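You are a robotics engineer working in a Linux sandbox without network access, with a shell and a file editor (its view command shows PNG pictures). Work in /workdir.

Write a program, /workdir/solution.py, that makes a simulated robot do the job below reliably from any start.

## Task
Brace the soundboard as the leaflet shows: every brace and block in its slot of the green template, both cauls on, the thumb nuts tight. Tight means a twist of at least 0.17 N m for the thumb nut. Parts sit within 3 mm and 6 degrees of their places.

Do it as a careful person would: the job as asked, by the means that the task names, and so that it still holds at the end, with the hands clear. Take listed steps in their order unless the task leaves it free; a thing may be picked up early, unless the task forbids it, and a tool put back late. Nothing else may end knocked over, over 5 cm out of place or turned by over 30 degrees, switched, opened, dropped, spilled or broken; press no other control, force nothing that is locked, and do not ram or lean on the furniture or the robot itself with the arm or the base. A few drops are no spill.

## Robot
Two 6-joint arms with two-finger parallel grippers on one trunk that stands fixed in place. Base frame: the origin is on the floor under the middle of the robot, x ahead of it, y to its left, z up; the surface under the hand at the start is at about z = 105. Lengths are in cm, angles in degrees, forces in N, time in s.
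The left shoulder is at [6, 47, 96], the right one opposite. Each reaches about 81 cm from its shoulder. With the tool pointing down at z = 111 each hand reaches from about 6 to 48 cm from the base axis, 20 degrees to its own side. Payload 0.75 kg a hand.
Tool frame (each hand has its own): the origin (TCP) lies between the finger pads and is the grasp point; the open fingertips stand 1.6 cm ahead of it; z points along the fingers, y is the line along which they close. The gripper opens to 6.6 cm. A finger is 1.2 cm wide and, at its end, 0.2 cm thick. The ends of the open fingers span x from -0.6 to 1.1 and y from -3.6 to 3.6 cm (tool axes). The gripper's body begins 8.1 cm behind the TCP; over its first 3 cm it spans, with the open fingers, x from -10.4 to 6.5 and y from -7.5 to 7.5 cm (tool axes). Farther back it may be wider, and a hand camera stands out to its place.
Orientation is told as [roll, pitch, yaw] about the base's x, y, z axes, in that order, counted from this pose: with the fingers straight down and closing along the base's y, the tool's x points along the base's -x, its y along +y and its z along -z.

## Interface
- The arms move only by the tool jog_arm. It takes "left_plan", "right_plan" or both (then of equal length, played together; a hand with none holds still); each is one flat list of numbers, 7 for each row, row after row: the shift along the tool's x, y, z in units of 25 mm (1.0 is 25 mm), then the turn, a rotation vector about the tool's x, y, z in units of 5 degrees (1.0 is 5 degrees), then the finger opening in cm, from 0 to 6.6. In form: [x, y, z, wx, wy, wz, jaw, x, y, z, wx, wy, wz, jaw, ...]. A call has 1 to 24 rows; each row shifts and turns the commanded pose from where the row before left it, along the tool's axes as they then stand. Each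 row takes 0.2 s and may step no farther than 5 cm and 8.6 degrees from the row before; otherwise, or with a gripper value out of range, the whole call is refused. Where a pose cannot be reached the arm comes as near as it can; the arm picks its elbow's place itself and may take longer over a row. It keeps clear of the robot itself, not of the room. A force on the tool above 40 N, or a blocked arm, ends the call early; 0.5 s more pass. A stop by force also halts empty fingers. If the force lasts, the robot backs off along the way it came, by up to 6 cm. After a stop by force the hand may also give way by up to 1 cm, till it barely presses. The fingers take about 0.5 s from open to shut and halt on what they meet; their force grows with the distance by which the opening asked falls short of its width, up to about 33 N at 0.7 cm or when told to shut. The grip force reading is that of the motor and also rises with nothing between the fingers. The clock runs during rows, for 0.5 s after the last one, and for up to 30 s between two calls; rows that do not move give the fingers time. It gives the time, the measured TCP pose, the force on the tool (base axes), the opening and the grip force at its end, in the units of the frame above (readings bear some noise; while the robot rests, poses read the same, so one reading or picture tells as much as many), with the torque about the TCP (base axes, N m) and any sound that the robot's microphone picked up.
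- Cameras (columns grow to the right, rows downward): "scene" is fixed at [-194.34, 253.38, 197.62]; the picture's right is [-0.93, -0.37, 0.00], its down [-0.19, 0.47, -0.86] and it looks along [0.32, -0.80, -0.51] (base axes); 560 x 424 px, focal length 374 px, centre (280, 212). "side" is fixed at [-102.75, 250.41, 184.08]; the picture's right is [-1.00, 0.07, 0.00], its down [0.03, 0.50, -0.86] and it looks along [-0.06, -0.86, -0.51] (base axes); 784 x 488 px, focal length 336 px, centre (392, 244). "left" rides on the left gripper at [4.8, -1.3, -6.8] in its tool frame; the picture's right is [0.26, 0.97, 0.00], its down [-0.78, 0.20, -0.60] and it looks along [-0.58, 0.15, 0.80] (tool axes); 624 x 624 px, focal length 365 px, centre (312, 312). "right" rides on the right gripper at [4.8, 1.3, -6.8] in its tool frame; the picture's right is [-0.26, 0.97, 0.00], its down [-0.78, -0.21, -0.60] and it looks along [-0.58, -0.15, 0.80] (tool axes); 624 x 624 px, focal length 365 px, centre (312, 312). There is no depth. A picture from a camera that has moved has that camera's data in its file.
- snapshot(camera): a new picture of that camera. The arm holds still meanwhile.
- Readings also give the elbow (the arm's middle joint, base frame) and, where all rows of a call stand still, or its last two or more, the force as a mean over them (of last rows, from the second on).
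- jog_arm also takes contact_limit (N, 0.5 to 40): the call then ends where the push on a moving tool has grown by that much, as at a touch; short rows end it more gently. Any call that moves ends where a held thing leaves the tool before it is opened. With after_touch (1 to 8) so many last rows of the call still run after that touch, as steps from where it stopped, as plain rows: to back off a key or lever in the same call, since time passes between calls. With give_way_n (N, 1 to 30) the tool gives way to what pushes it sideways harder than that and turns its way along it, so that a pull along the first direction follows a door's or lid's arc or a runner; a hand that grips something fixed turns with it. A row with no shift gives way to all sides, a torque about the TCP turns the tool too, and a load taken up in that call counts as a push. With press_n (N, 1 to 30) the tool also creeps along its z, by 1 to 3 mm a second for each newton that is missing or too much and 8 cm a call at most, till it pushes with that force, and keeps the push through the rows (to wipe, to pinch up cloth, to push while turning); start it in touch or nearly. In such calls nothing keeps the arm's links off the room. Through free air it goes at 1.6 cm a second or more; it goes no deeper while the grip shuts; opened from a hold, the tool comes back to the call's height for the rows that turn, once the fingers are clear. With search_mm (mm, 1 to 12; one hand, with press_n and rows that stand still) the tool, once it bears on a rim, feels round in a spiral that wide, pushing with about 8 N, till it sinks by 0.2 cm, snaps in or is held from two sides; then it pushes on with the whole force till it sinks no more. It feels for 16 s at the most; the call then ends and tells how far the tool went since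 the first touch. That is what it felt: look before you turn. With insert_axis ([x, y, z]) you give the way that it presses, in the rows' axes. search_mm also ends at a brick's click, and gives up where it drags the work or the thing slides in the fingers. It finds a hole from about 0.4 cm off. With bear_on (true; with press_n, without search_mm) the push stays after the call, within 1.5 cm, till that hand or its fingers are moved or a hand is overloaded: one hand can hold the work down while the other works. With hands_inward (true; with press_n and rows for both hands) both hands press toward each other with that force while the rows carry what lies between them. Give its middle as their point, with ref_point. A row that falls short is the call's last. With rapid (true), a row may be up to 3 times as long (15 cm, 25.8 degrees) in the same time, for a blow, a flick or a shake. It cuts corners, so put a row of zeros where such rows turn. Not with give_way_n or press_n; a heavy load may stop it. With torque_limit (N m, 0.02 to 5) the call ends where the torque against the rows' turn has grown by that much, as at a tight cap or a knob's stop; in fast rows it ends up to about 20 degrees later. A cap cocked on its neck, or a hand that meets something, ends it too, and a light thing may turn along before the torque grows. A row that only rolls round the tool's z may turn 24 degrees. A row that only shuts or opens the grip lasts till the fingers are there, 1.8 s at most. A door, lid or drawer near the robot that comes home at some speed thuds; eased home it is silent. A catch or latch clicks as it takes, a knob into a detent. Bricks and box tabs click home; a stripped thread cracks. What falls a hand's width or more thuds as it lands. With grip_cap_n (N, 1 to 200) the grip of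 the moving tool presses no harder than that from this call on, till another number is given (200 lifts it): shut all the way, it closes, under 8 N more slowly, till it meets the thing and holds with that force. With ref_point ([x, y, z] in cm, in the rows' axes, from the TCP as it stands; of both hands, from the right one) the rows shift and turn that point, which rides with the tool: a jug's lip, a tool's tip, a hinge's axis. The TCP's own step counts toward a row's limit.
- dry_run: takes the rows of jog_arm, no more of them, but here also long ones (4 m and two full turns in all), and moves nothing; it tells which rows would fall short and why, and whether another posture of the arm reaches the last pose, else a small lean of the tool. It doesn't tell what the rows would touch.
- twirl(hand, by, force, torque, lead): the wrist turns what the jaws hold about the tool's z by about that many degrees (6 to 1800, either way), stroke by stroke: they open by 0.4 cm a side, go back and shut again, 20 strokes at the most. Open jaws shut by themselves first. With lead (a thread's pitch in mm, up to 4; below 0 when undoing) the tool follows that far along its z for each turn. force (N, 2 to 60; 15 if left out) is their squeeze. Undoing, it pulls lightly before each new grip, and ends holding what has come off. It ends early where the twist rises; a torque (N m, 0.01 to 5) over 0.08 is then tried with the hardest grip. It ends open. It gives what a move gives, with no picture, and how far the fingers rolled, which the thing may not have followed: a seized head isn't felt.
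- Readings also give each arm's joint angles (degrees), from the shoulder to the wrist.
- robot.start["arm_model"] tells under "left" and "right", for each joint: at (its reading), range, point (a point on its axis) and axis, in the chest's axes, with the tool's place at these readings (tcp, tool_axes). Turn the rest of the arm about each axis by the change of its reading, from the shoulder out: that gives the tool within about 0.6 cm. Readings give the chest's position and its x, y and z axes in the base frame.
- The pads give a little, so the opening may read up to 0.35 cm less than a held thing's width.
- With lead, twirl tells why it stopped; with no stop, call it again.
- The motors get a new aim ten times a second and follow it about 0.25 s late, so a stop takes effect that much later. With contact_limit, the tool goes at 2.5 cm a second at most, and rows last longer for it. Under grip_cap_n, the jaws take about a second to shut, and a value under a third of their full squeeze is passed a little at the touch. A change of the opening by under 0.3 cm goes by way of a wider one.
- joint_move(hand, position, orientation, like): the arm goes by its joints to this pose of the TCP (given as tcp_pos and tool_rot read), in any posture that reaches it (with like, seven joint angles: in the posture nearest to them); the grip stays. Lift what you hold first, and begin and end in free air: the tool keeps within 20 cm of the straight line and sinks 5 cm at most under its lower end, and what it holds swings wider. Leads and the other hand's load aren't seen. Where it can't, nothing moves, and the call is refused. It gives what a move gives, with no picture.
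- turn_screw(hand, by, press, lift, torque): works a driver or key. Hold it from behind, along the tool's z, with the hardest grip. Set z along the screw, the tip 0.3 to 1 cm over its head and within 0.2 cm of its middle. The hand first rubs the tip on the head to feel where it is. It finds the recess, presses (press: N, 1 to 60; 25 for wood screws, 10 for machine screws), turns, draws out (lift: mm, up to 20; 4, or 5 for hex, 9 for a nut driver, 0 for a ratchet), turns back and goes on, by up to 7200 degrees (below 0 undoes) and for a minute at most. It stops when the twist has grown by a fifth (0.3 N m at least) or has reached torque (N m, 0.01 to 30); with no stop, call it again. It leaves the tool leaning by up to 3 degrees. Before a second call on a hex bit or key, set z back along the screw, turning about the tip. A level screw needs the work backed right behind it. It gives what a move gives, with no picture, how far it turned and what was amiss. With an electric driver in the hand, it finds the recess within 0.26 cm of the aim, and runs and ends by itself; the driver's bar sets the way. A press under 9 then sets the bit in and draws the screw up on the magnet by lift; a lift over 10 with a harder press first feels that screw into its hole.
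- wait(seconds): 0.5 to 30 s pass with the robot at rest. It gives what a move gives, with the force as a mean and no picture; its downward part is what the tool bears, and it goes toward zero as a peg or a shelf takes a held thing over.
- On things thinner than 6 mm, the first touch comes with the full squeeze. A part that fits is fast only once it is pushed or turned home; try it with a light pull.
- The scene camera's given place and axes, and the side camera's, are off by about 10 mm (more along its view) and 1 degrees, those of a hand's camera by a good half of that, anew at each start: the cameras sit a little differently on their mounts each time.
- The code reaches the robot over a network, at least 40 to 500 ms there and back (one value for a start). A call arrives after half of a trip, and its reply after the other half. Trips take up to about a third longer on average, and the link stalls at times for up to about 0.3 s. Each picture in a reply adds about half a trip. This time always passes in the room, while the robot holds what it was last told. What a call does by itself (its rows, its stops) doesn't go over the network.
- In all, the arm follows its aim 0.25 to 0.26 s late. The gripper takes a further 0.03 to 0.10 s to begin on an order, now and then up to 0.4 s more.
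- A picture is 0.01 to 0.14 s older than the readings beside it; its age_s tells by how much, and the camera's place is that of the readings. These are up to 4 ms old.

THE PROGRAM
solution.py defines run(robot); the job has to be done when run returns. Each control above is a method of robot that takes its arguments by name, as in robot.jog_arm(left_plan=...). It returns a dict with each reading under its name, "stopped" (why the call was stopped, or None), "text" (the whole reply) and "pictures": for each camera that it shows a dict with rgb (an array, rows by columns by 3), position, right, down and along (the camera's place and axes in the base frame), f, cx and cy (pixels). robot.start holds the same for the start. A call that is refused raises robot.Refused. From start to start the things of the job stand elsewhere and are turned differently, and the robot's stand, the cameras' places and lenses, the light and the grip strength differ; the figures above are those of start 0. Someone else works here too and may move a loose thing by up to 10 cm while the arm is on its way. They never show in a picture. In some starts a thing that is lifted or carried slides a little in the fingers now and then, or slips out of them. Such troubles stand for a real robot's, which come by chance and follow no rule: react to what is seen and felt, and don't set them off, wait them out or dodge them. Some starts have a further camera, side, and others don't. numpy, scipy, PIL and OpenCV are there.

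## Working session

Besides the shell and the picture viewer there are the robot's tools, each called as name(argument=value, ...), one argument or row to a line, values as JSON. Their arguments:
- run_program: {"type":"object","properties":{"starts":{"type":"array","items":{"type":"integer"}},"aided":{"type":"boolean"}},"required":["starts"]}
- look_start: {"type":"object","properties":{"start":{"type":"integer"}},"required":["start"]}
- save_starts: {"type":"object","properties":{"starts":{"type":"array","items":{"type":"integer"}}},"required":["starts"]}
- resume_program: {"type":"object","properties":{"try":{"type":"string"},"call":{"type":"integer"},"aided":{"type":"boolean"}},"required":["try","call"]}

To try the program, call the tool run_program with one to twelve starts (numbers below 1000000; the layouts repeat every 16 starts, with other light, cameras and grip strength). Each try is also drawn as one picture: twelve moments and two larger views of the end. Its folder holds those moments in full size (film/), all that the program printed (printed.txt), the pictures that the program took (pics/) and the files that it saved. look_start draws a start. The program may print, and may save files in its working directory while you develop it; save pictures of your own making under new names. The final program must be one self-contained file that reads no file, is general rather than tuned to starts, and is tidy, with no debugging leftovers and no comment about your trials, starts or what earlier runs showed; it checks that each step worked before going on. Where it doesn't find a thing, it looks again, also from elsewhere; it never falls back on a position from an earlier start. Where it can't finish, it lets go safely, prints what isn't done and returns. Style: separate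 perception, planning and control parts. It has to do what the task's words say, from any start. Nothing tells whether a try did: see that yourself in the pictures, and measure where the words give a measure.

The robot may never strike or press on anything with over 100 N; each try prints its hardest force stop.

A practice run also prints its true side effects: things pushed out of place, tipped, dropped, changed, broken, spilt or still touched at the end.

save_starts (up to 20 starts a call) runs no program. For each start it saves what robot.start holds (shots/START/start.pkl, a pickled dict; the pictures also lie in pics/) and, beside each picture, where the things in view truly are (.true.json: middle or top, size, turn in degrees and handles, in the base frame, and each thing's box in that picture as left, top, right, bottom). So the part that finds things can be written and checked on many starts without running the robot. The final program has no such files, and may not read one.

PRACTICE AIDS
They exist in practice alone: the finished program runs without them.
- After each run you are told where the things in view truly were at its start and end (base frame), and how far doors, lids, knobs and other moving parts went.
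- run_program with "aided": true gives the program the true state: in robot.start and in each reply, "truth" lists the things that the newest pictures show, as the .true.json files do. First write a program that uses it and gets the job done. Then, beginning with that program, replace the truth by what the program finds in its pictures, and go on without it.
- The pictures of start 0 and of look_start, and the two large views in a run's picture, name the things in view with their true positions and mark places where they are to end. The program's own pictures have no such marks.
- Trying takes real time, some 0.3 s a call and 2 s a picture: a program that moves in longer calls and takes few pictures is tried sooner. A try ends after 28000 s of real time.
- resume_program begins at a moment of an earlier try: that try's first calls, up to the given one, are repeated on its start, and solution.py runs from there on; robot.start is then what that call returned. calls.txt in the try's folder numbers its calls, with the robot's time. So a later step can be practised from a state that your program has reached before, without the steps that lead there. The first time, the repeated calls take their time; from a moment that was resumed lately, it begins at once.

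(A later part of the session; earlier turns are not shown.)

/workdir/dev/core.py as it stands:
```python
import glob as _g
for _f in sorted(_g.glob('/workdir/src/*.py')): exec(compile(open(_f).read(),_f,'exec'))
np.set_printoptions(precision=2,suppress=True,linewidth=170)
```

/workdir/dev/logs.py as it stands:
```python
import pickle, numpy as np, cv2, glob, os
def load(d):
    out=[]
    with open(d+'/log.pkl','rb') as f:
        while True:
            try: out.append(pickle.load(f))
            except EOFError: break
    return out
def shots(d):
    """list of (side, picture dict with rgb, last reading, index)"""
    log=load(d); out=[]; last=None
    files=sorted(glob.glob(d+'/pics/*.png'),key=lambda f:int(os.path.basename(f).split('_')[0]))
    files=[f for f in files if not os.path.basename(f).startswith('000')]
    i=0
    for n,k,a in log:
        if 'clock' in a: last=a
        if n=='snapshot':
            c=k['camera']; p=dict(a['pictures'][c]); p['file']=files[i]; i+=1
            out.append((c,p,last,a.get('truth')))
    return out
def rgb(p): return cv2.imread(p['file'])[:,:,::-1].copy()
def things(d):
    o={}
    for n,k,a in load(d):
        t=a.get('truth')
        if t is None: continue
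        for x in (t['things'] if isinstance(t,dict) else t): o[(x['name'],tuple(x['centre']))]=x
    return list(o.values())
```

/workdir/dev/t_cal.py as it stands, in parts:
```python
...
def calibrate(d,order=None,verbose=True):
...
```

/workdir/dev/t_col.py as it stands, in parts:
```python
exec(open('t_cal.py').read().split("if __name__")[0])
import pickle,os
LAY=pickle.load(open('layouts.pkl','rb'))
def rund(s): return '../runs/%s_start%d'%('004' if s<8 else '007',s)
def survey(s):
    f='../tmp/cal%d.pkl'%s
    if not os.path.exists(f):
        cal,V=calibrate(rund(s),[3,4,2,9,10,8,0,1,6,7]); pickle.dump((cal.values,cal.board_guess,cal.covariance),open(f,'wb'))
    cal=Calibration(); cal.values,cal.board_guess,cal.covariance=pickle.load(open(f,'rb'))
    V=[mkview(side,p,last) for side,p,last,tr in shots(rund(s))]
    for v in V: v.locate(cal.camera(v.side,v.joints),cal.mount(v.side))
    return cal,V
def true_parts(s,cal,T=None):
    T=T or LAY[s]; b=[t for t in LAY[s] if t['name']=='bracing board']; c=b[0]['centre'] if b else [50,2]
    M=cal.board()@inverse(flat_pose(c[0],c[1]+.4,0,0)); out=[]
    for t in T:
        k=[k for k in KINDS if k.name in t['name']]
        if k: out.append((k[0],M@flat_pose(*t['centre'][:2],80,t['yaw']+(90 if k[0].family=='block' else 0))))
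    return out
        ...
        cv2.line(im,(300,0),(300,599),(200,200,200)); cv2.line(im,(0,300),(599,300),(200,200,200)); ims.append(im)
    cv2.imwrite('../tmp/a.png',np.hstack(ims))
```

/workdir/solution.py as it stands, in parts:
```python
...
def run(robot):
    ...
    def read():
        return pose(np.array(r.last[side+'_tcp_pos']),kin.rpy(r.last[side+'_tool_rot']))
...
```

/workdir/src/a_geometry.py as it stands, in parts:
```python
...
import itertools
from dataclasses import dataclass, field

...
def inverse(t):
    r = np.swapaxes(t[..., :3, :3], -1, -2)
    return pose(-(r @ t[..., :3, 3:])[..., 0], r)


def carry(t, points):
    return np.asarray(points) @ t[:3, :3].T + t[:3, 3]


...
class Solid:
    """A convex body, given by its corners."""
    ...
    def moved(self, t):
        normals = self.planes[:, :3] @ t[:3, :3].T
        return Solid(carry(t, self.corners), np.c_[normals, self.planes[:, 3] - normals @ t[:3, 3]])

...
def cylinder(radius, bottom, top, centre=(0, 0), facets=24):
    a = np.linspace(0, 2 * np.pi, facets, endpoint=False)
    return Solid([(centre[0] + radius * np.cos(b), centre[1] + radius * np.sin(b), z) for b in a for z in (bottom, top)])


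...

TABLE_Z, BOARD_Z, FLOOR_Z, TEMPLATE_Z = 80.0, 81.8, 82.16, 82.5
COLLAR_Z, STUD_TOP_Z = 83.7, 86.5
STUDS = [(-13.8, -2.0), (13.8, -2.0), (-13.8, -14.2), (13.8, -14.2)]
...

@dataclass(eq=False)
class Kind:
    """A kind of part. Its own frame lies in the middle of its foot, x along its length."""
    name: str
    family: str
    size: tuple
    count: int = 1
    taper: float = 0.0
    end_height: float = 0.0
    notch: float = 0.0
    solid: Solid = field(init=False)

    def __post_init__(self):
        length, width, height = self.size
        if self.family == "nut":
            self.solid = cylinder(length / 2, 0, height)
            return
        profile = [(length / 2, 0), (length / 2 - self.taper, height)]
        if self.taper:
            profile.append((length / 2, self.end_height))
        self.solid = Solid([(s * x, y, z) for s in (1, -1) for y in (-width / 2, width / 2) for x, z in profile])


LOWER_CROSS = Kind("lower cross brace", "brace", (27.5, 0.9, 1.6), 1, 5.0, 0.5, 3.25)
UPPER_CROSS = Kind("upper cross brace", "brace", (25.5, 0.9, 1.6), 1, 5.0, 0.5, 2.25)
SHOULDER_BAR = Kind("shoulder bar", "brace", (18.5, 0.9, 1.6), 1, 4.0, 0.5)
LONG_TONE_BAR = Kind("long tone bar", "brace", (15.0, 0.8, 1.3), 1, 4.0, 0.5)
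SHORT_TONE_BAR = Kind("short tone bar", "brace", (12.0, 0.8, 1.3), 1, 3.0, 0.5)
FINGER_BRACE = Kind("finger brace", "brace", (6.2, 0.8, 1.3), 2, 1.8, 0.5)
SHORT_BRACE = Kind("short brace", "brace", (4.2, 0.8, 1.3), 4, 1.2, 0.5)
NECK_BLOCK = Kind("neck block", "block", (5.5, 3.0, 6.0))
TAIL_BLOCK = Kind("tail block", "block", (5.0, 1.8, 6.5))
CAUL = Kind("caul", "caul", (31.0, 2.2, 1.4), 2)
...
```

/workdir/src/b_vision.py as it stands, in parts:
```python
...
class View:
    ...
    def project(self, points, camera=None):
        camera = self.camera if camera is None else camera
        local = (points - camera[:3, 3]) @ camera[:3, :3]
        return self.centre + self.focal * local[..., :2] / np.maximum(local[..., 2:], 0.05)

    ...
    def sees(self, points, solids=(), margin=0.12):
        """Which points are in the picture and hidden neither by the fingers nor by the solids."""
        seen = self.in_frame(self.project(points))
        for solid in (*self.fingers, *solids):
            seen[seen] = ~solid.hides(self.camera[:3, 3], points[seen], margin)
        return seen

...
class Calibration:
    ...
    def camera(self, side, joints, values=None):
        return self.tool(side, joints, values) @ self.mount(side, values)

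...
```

View /workdir/tmp/a.png

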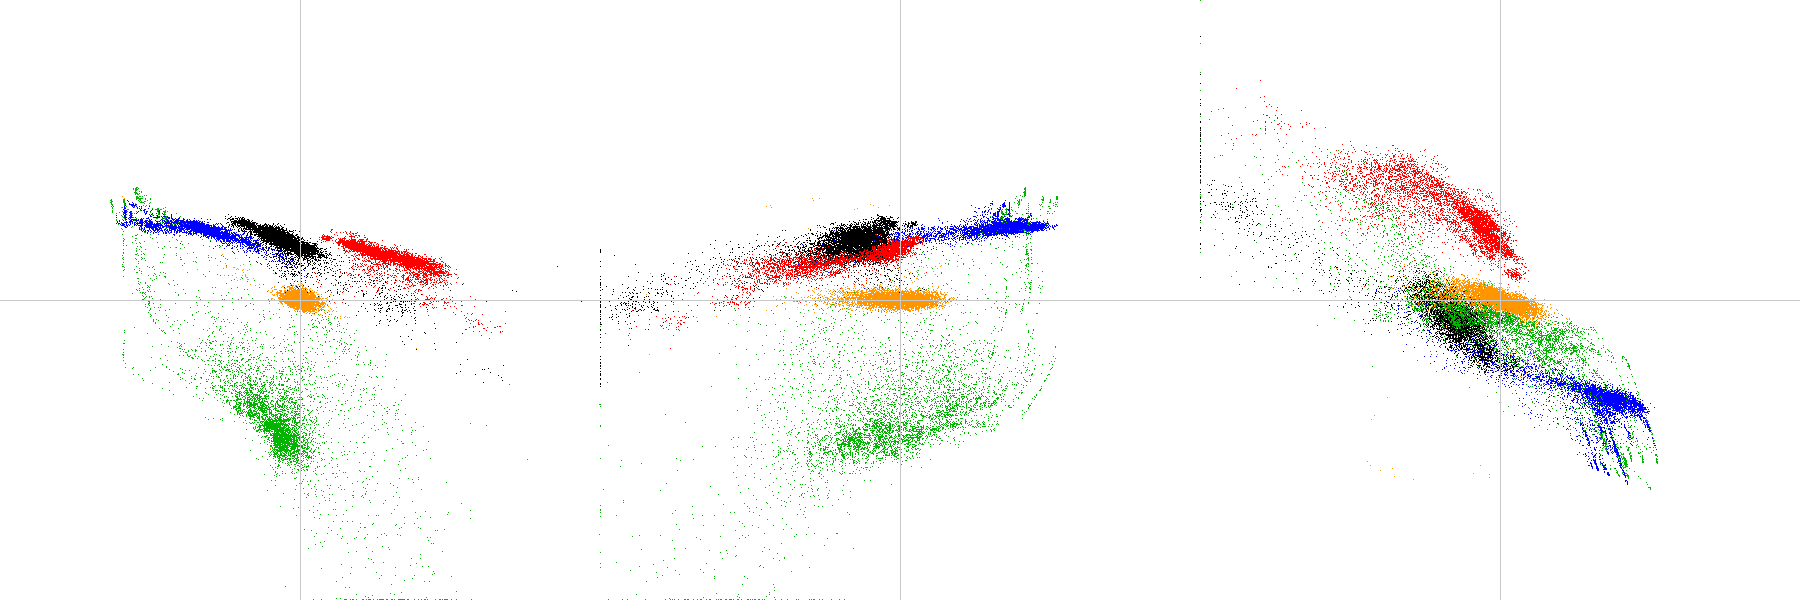

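```bash
cd /workdir/dev; cat > t_shape.py <<'E'
exec(open('t_col.py').read().split("if __name__")[0])
# side-on rectified crops of the best views per kind
best={k:[] for k in KINDS}
for s in (0,2,3,4,6,8,9,11,13,14):
    cal,V=survey(s)
    for k,T in true_parts(s,cal):
        for v in V:
            c=k.solid.moved(T).corners
            if not v.sees(c,margin=.3).all(): continue
            e=carry(inverse(T),v.camera[:3,3]); d=np.linalg.norm(e)
            best[k].append((abs(e[1])/d/d,s,v,T,e))
rows=[]
for k in KINDS[:7]:
    for sc,s,v,T,e in sorted(best[k],key=lambda b:-b[0])[:2]:
        S=60; X,Z=np.meshgrid(np.arange(-15,15,1/S),np.arange(2.3,-.4,-1/S))
        P=carry(T,np.stack([X,X*0+np.sign(e[1])*k.size[1]/2,Z],-1)); px=v.project(P).astype('f4')-.5
        im=cv2.remap(np.ascontiguousarray(v.rgb[:,:,::-1]),px[...,0],px[...,1],cv2.INTER_CUBIC)
        for x in range(-15,16): cv2.line(im,(int((x+15)*S),im.shape[0]-12),(int((x+15)*S),im.shape[0]),(255,255,255),1)
        for z in (0,.5,1,1.5): 
            for x in (-k.size[0]/2-.8,k.size[0]/2+.5): cv2.line(im,(int((x+15)*S),int((2.3-z)*S)),(int((x+15.3)*S),int((2.3-z)*S)),(255,0,0),1)
        cv2.putText(im,'%s s%d %s'%(k.name,s,e.round()),(3,14),0,.5,(0,0,0)); rows.append(im)
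cv2.imwrite('../tmp/a.png',np.vstack(rows))
E
python t_shape.py
```

```text
Traceback (most recent call last):
  File "/workdir/dev/t_shape.py", line 1, in <module>
    exec(open('t_col.py').read().split("if __name__")[0])
    ~~~~^^^^^^^^^^^^^^^^^^^^^^^^^^^^^^^^^^^^^^^^^^^^^^^^^
  File "<string>", line 1
    exec(open('t_cal.py').read().split("
                                       ^
SyntaxError: unterminated string literal (detected at line 1)
```

View /workdir/tmp/a.png

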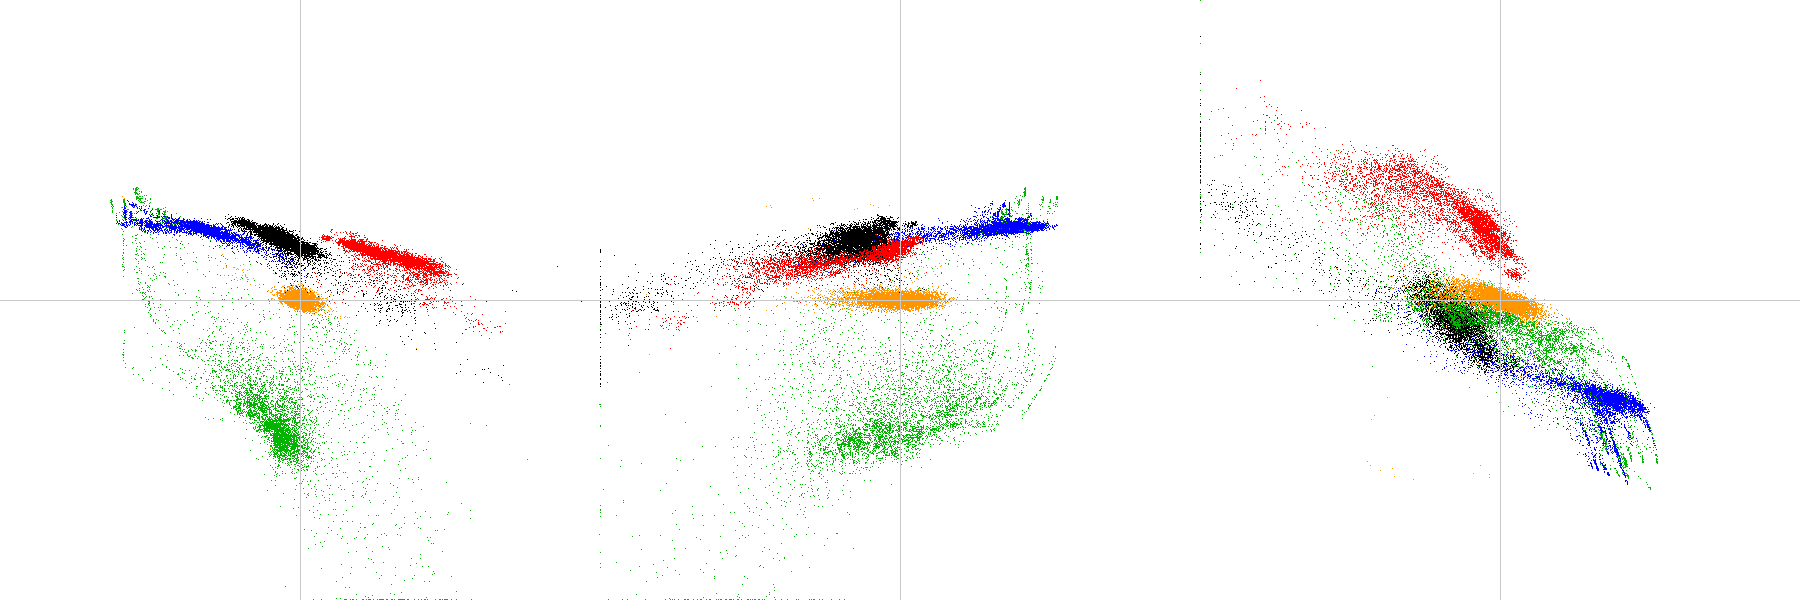

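```bash
cd /workdir/dev; python - <<'E'
a=open('t_cal.py').read().split("if __name__")[0]
b=open('t_col.py').read().split("\n",1)[1].split("if __name__")[0]
open('off.py','w').write(a+b.replace("'layouts.pkl'","'/workdir/dev/layouts.pkl'"))
E
sed -i "1s/.*/exec(open('off.py').read())/" t_shape.py; rm t_col.py; python t_shape.py && echo ok
```

```text
ok
```

View /workdir/tmp/a.png

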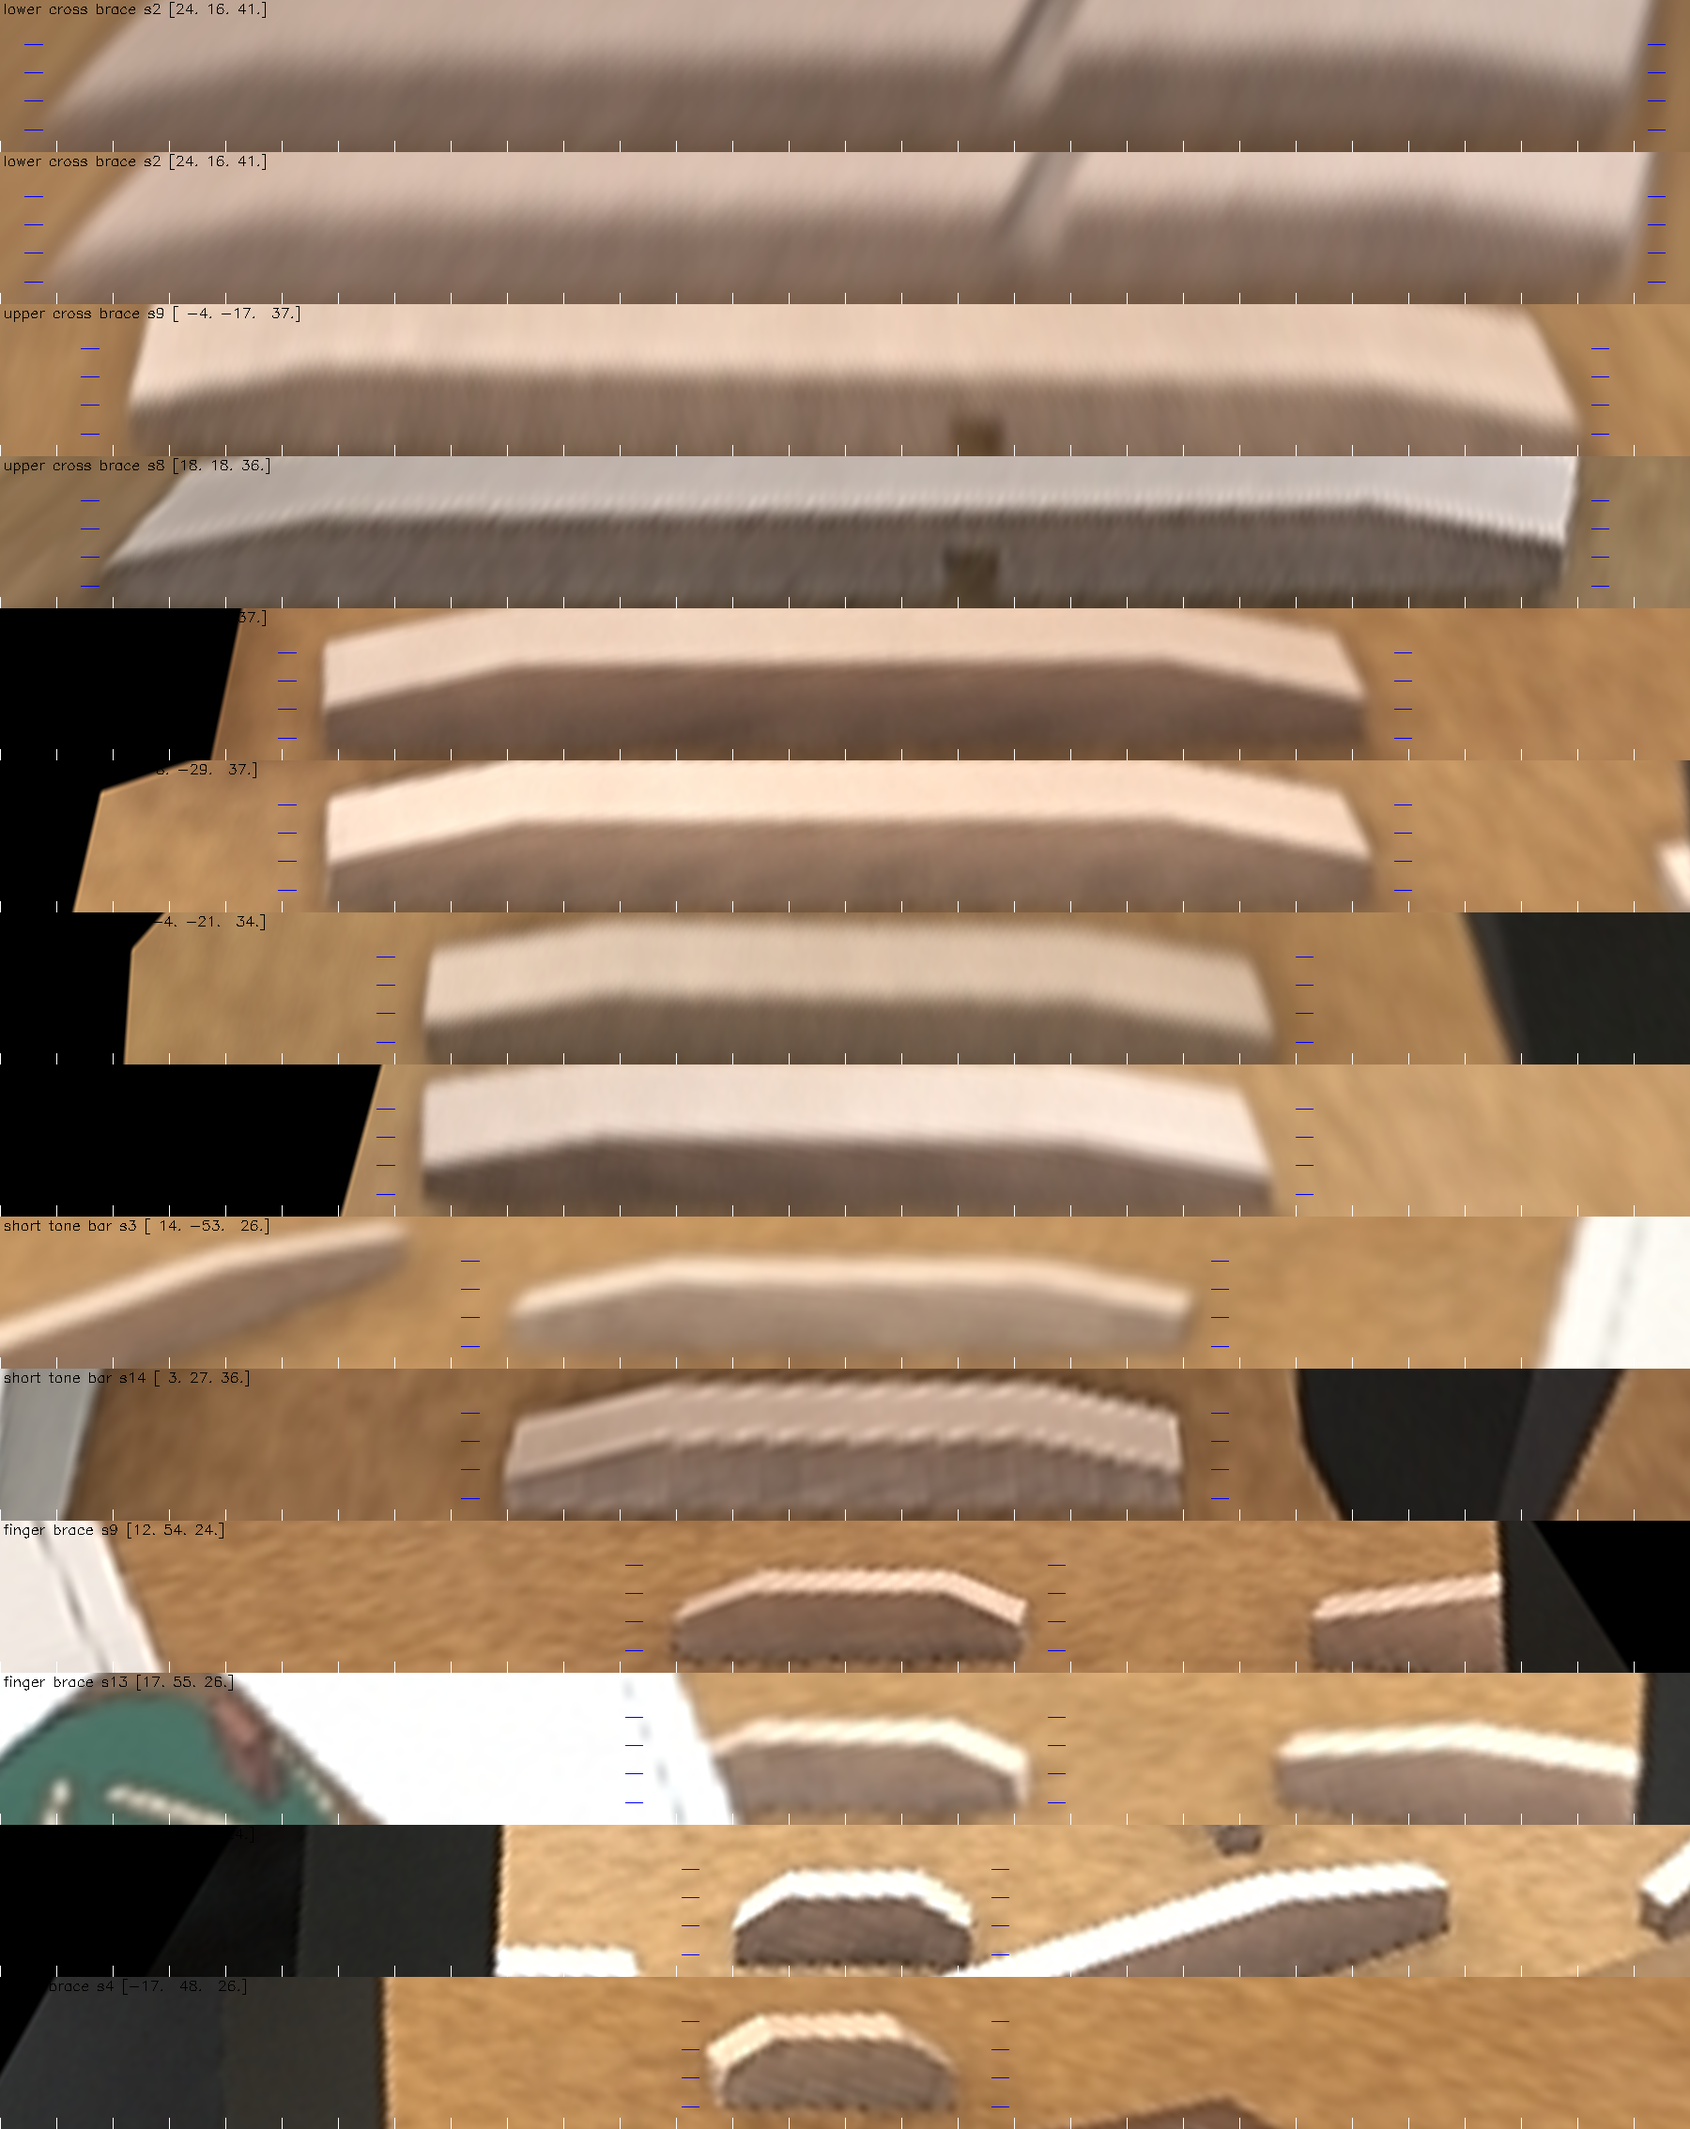

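```bash
cd /workdir; python - <<'E'
import re
s=open('src/a_geometry.py').read()
s=s.replace("TABLE_Z, BOARD_Z, FLOOR_Z, TEMPLATE_Z = 80.0, 81.8, 82.16, 82.5\nCOLLAR_Z, STUD_TOP_Z = 83.7, 86.5","TABLE_Z, BOARD_Z, FLOOR_Z, TEMPLATE_Z = 80.0, 82.06, 82.44, 82.78\nCOLLAR_Z, STUD_TOP_Z = 84.0, 86.5")
a=s.index("@dataclass(eq=False)\nclass Kind"); b=s.index("NECK_BLOCK = Kind")
s=s[:a]+'''@dataclass(eq=False)
class Kind:
    """A kind of part. Its own frame lies in the middle of its foot, x along its length, towards its notch."""
    name: str
    family: str
    size: tuple
    count: int = 1
    notch: float = 0.0

    def __post_init__(self):
        length, width, height = self.size
        self.profile = [(-length / 2, height), (length / 2, height)]
        if self.family == "brace":
            flat = length / 2 - min(3.5, 0.22 * length)
            self.profile = [(-length / 2, 0.6 * height), (-flat, height), (flat, height), (length / 2, 0.6 * height)]
        section = self.profile + [(length / 2, 0), (-length / 2, 0)]
        self.solid = Solid([(x, y, z) for y in (-width / 2, width / 2) for x, z in section])
        if self.family == "nut":
            self.solid = cylinder(length / 2, 0, height)

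    def height_at(self, x):
        return np.interp(x, *zip(*self.profile))


LOWER_CROSS = Kind("lower cross brace", "brace", (27.5, 0.9, 1.6), notch=3.25)
UPPER_CROSS = Kind("upper cross brace", "brace", (25.5, 0.9, 1.6), notch=2.25)
SHOULDER_BAR = Kind("shoulder bar", "brace", (18.5, 0.9, 1.6))
LONG_TONE_BAR = Kind("long tone bar", "brace", (15.0, 0.8, 1.3))
SHORT_TONE_BAR = Kind("short tone bar", "brace", (12.0, 0.8, 1.3))
FINGER_BRACE = Kind("finger brace", "brace", (6.2, 0.8, 1.3), 2)
SHORT_BRACE = Kind("short brace", "brace", (4.2, 0.8, 1.3), 4)
'''+s[b:]
s=s.replace("from dataclasses import dataclass, field","from dataclasses import dataclass")
open('src/a_geometry.py','w').write(s)
E
rm tmp/cal*.pkl; cd dev; cat > t_prof.py <<'E'
exec(open('off.py').read())
import cProfile,pstats
cProfile.run("calibrate(rund(3),[3,4,2,9,10,8,0,1,6,7])",'../tmp/p')
pstats.Stats('../tmp/p').sort_stats('cumtime').print_stats(22)
E
python t_prof.py | cut -c1-150 | tail -28; env | grep -i -E "omp|blas"
```

```text
   Ordered by: cumulative time
   List reduced from 378 to 22 due to restriction <22>

   ncalls  tottime  percall  cumtime  percall filename:lineno(function)
        1    0.000    0.000    9.253    9.253 {built-in method builtins.exec}
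        1    0.002    0.002    9.253    9.253 <string>:1(<module>)
        1    0.002    0.002    9.251    9.251 <string>:8(calibrate)
        1    0.766    0.766    4.535    4.535 /workdir/src/b_vision.py:147(spot_board)
      540    0.194    0.000    3.805    0.007 /workdir/src/b_vision.py:63(sample)
      112    0.050    0.000    3.612    0.032 /workdir/src/b_vision.py:100(robust_fit)
       16    0.002    0.000    3.352    0.210 /workdir/src/b_vision.py:321(add)
      540    3.350    0.006    3.350    0.006 {built-in method scipy.ndimage._nd_image.geometric_transform}
     2752    0.102    0.000    3.297    0.001 /workdir/src/b_vision.py:331(misfit)
     1648    0.009    0.000    1.988    0.001 /workdir/src/b_vision.py:341(<lambda>)
     8618    0.093    0.000    1.829    0.000 /workdir/src/a_geometry.py:87(difference)
     8618    0.430    0.000    1.506    0.000 /workdir/src/a_geometry.py:54(turn_vector)
     1104    0.007    0.000    1.324    0.001 /workdir/src/b_vision.py:340(<lambda>)
     4496    0.017    0.000    0.900    0.000 /workdir/src/b_vision.py:304(camera)
     4496    0.028    0.000    0.697    0.000 /workdir/src/b_vision.py:300(tool)
       10    0.001    0.000    0.616    0.062 /workdir/src/b_vision.py:220(sight_board)
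    37897    0.267    0.000    0.615    0.000 /workdir/src/a_geometry.py:58(pose)
     4496    0.006    0.000    0.587    0.000 /workdir/src/a_geometry.py:167(forward)
     4496    0.213    0.000    0.581    0.000 /workdir/src/a_geometry.py:156(arm_chain)
       18    0.005    0.000    0.480    0.027 /workdir/src/b_vision.py:199(fit_camera)
```

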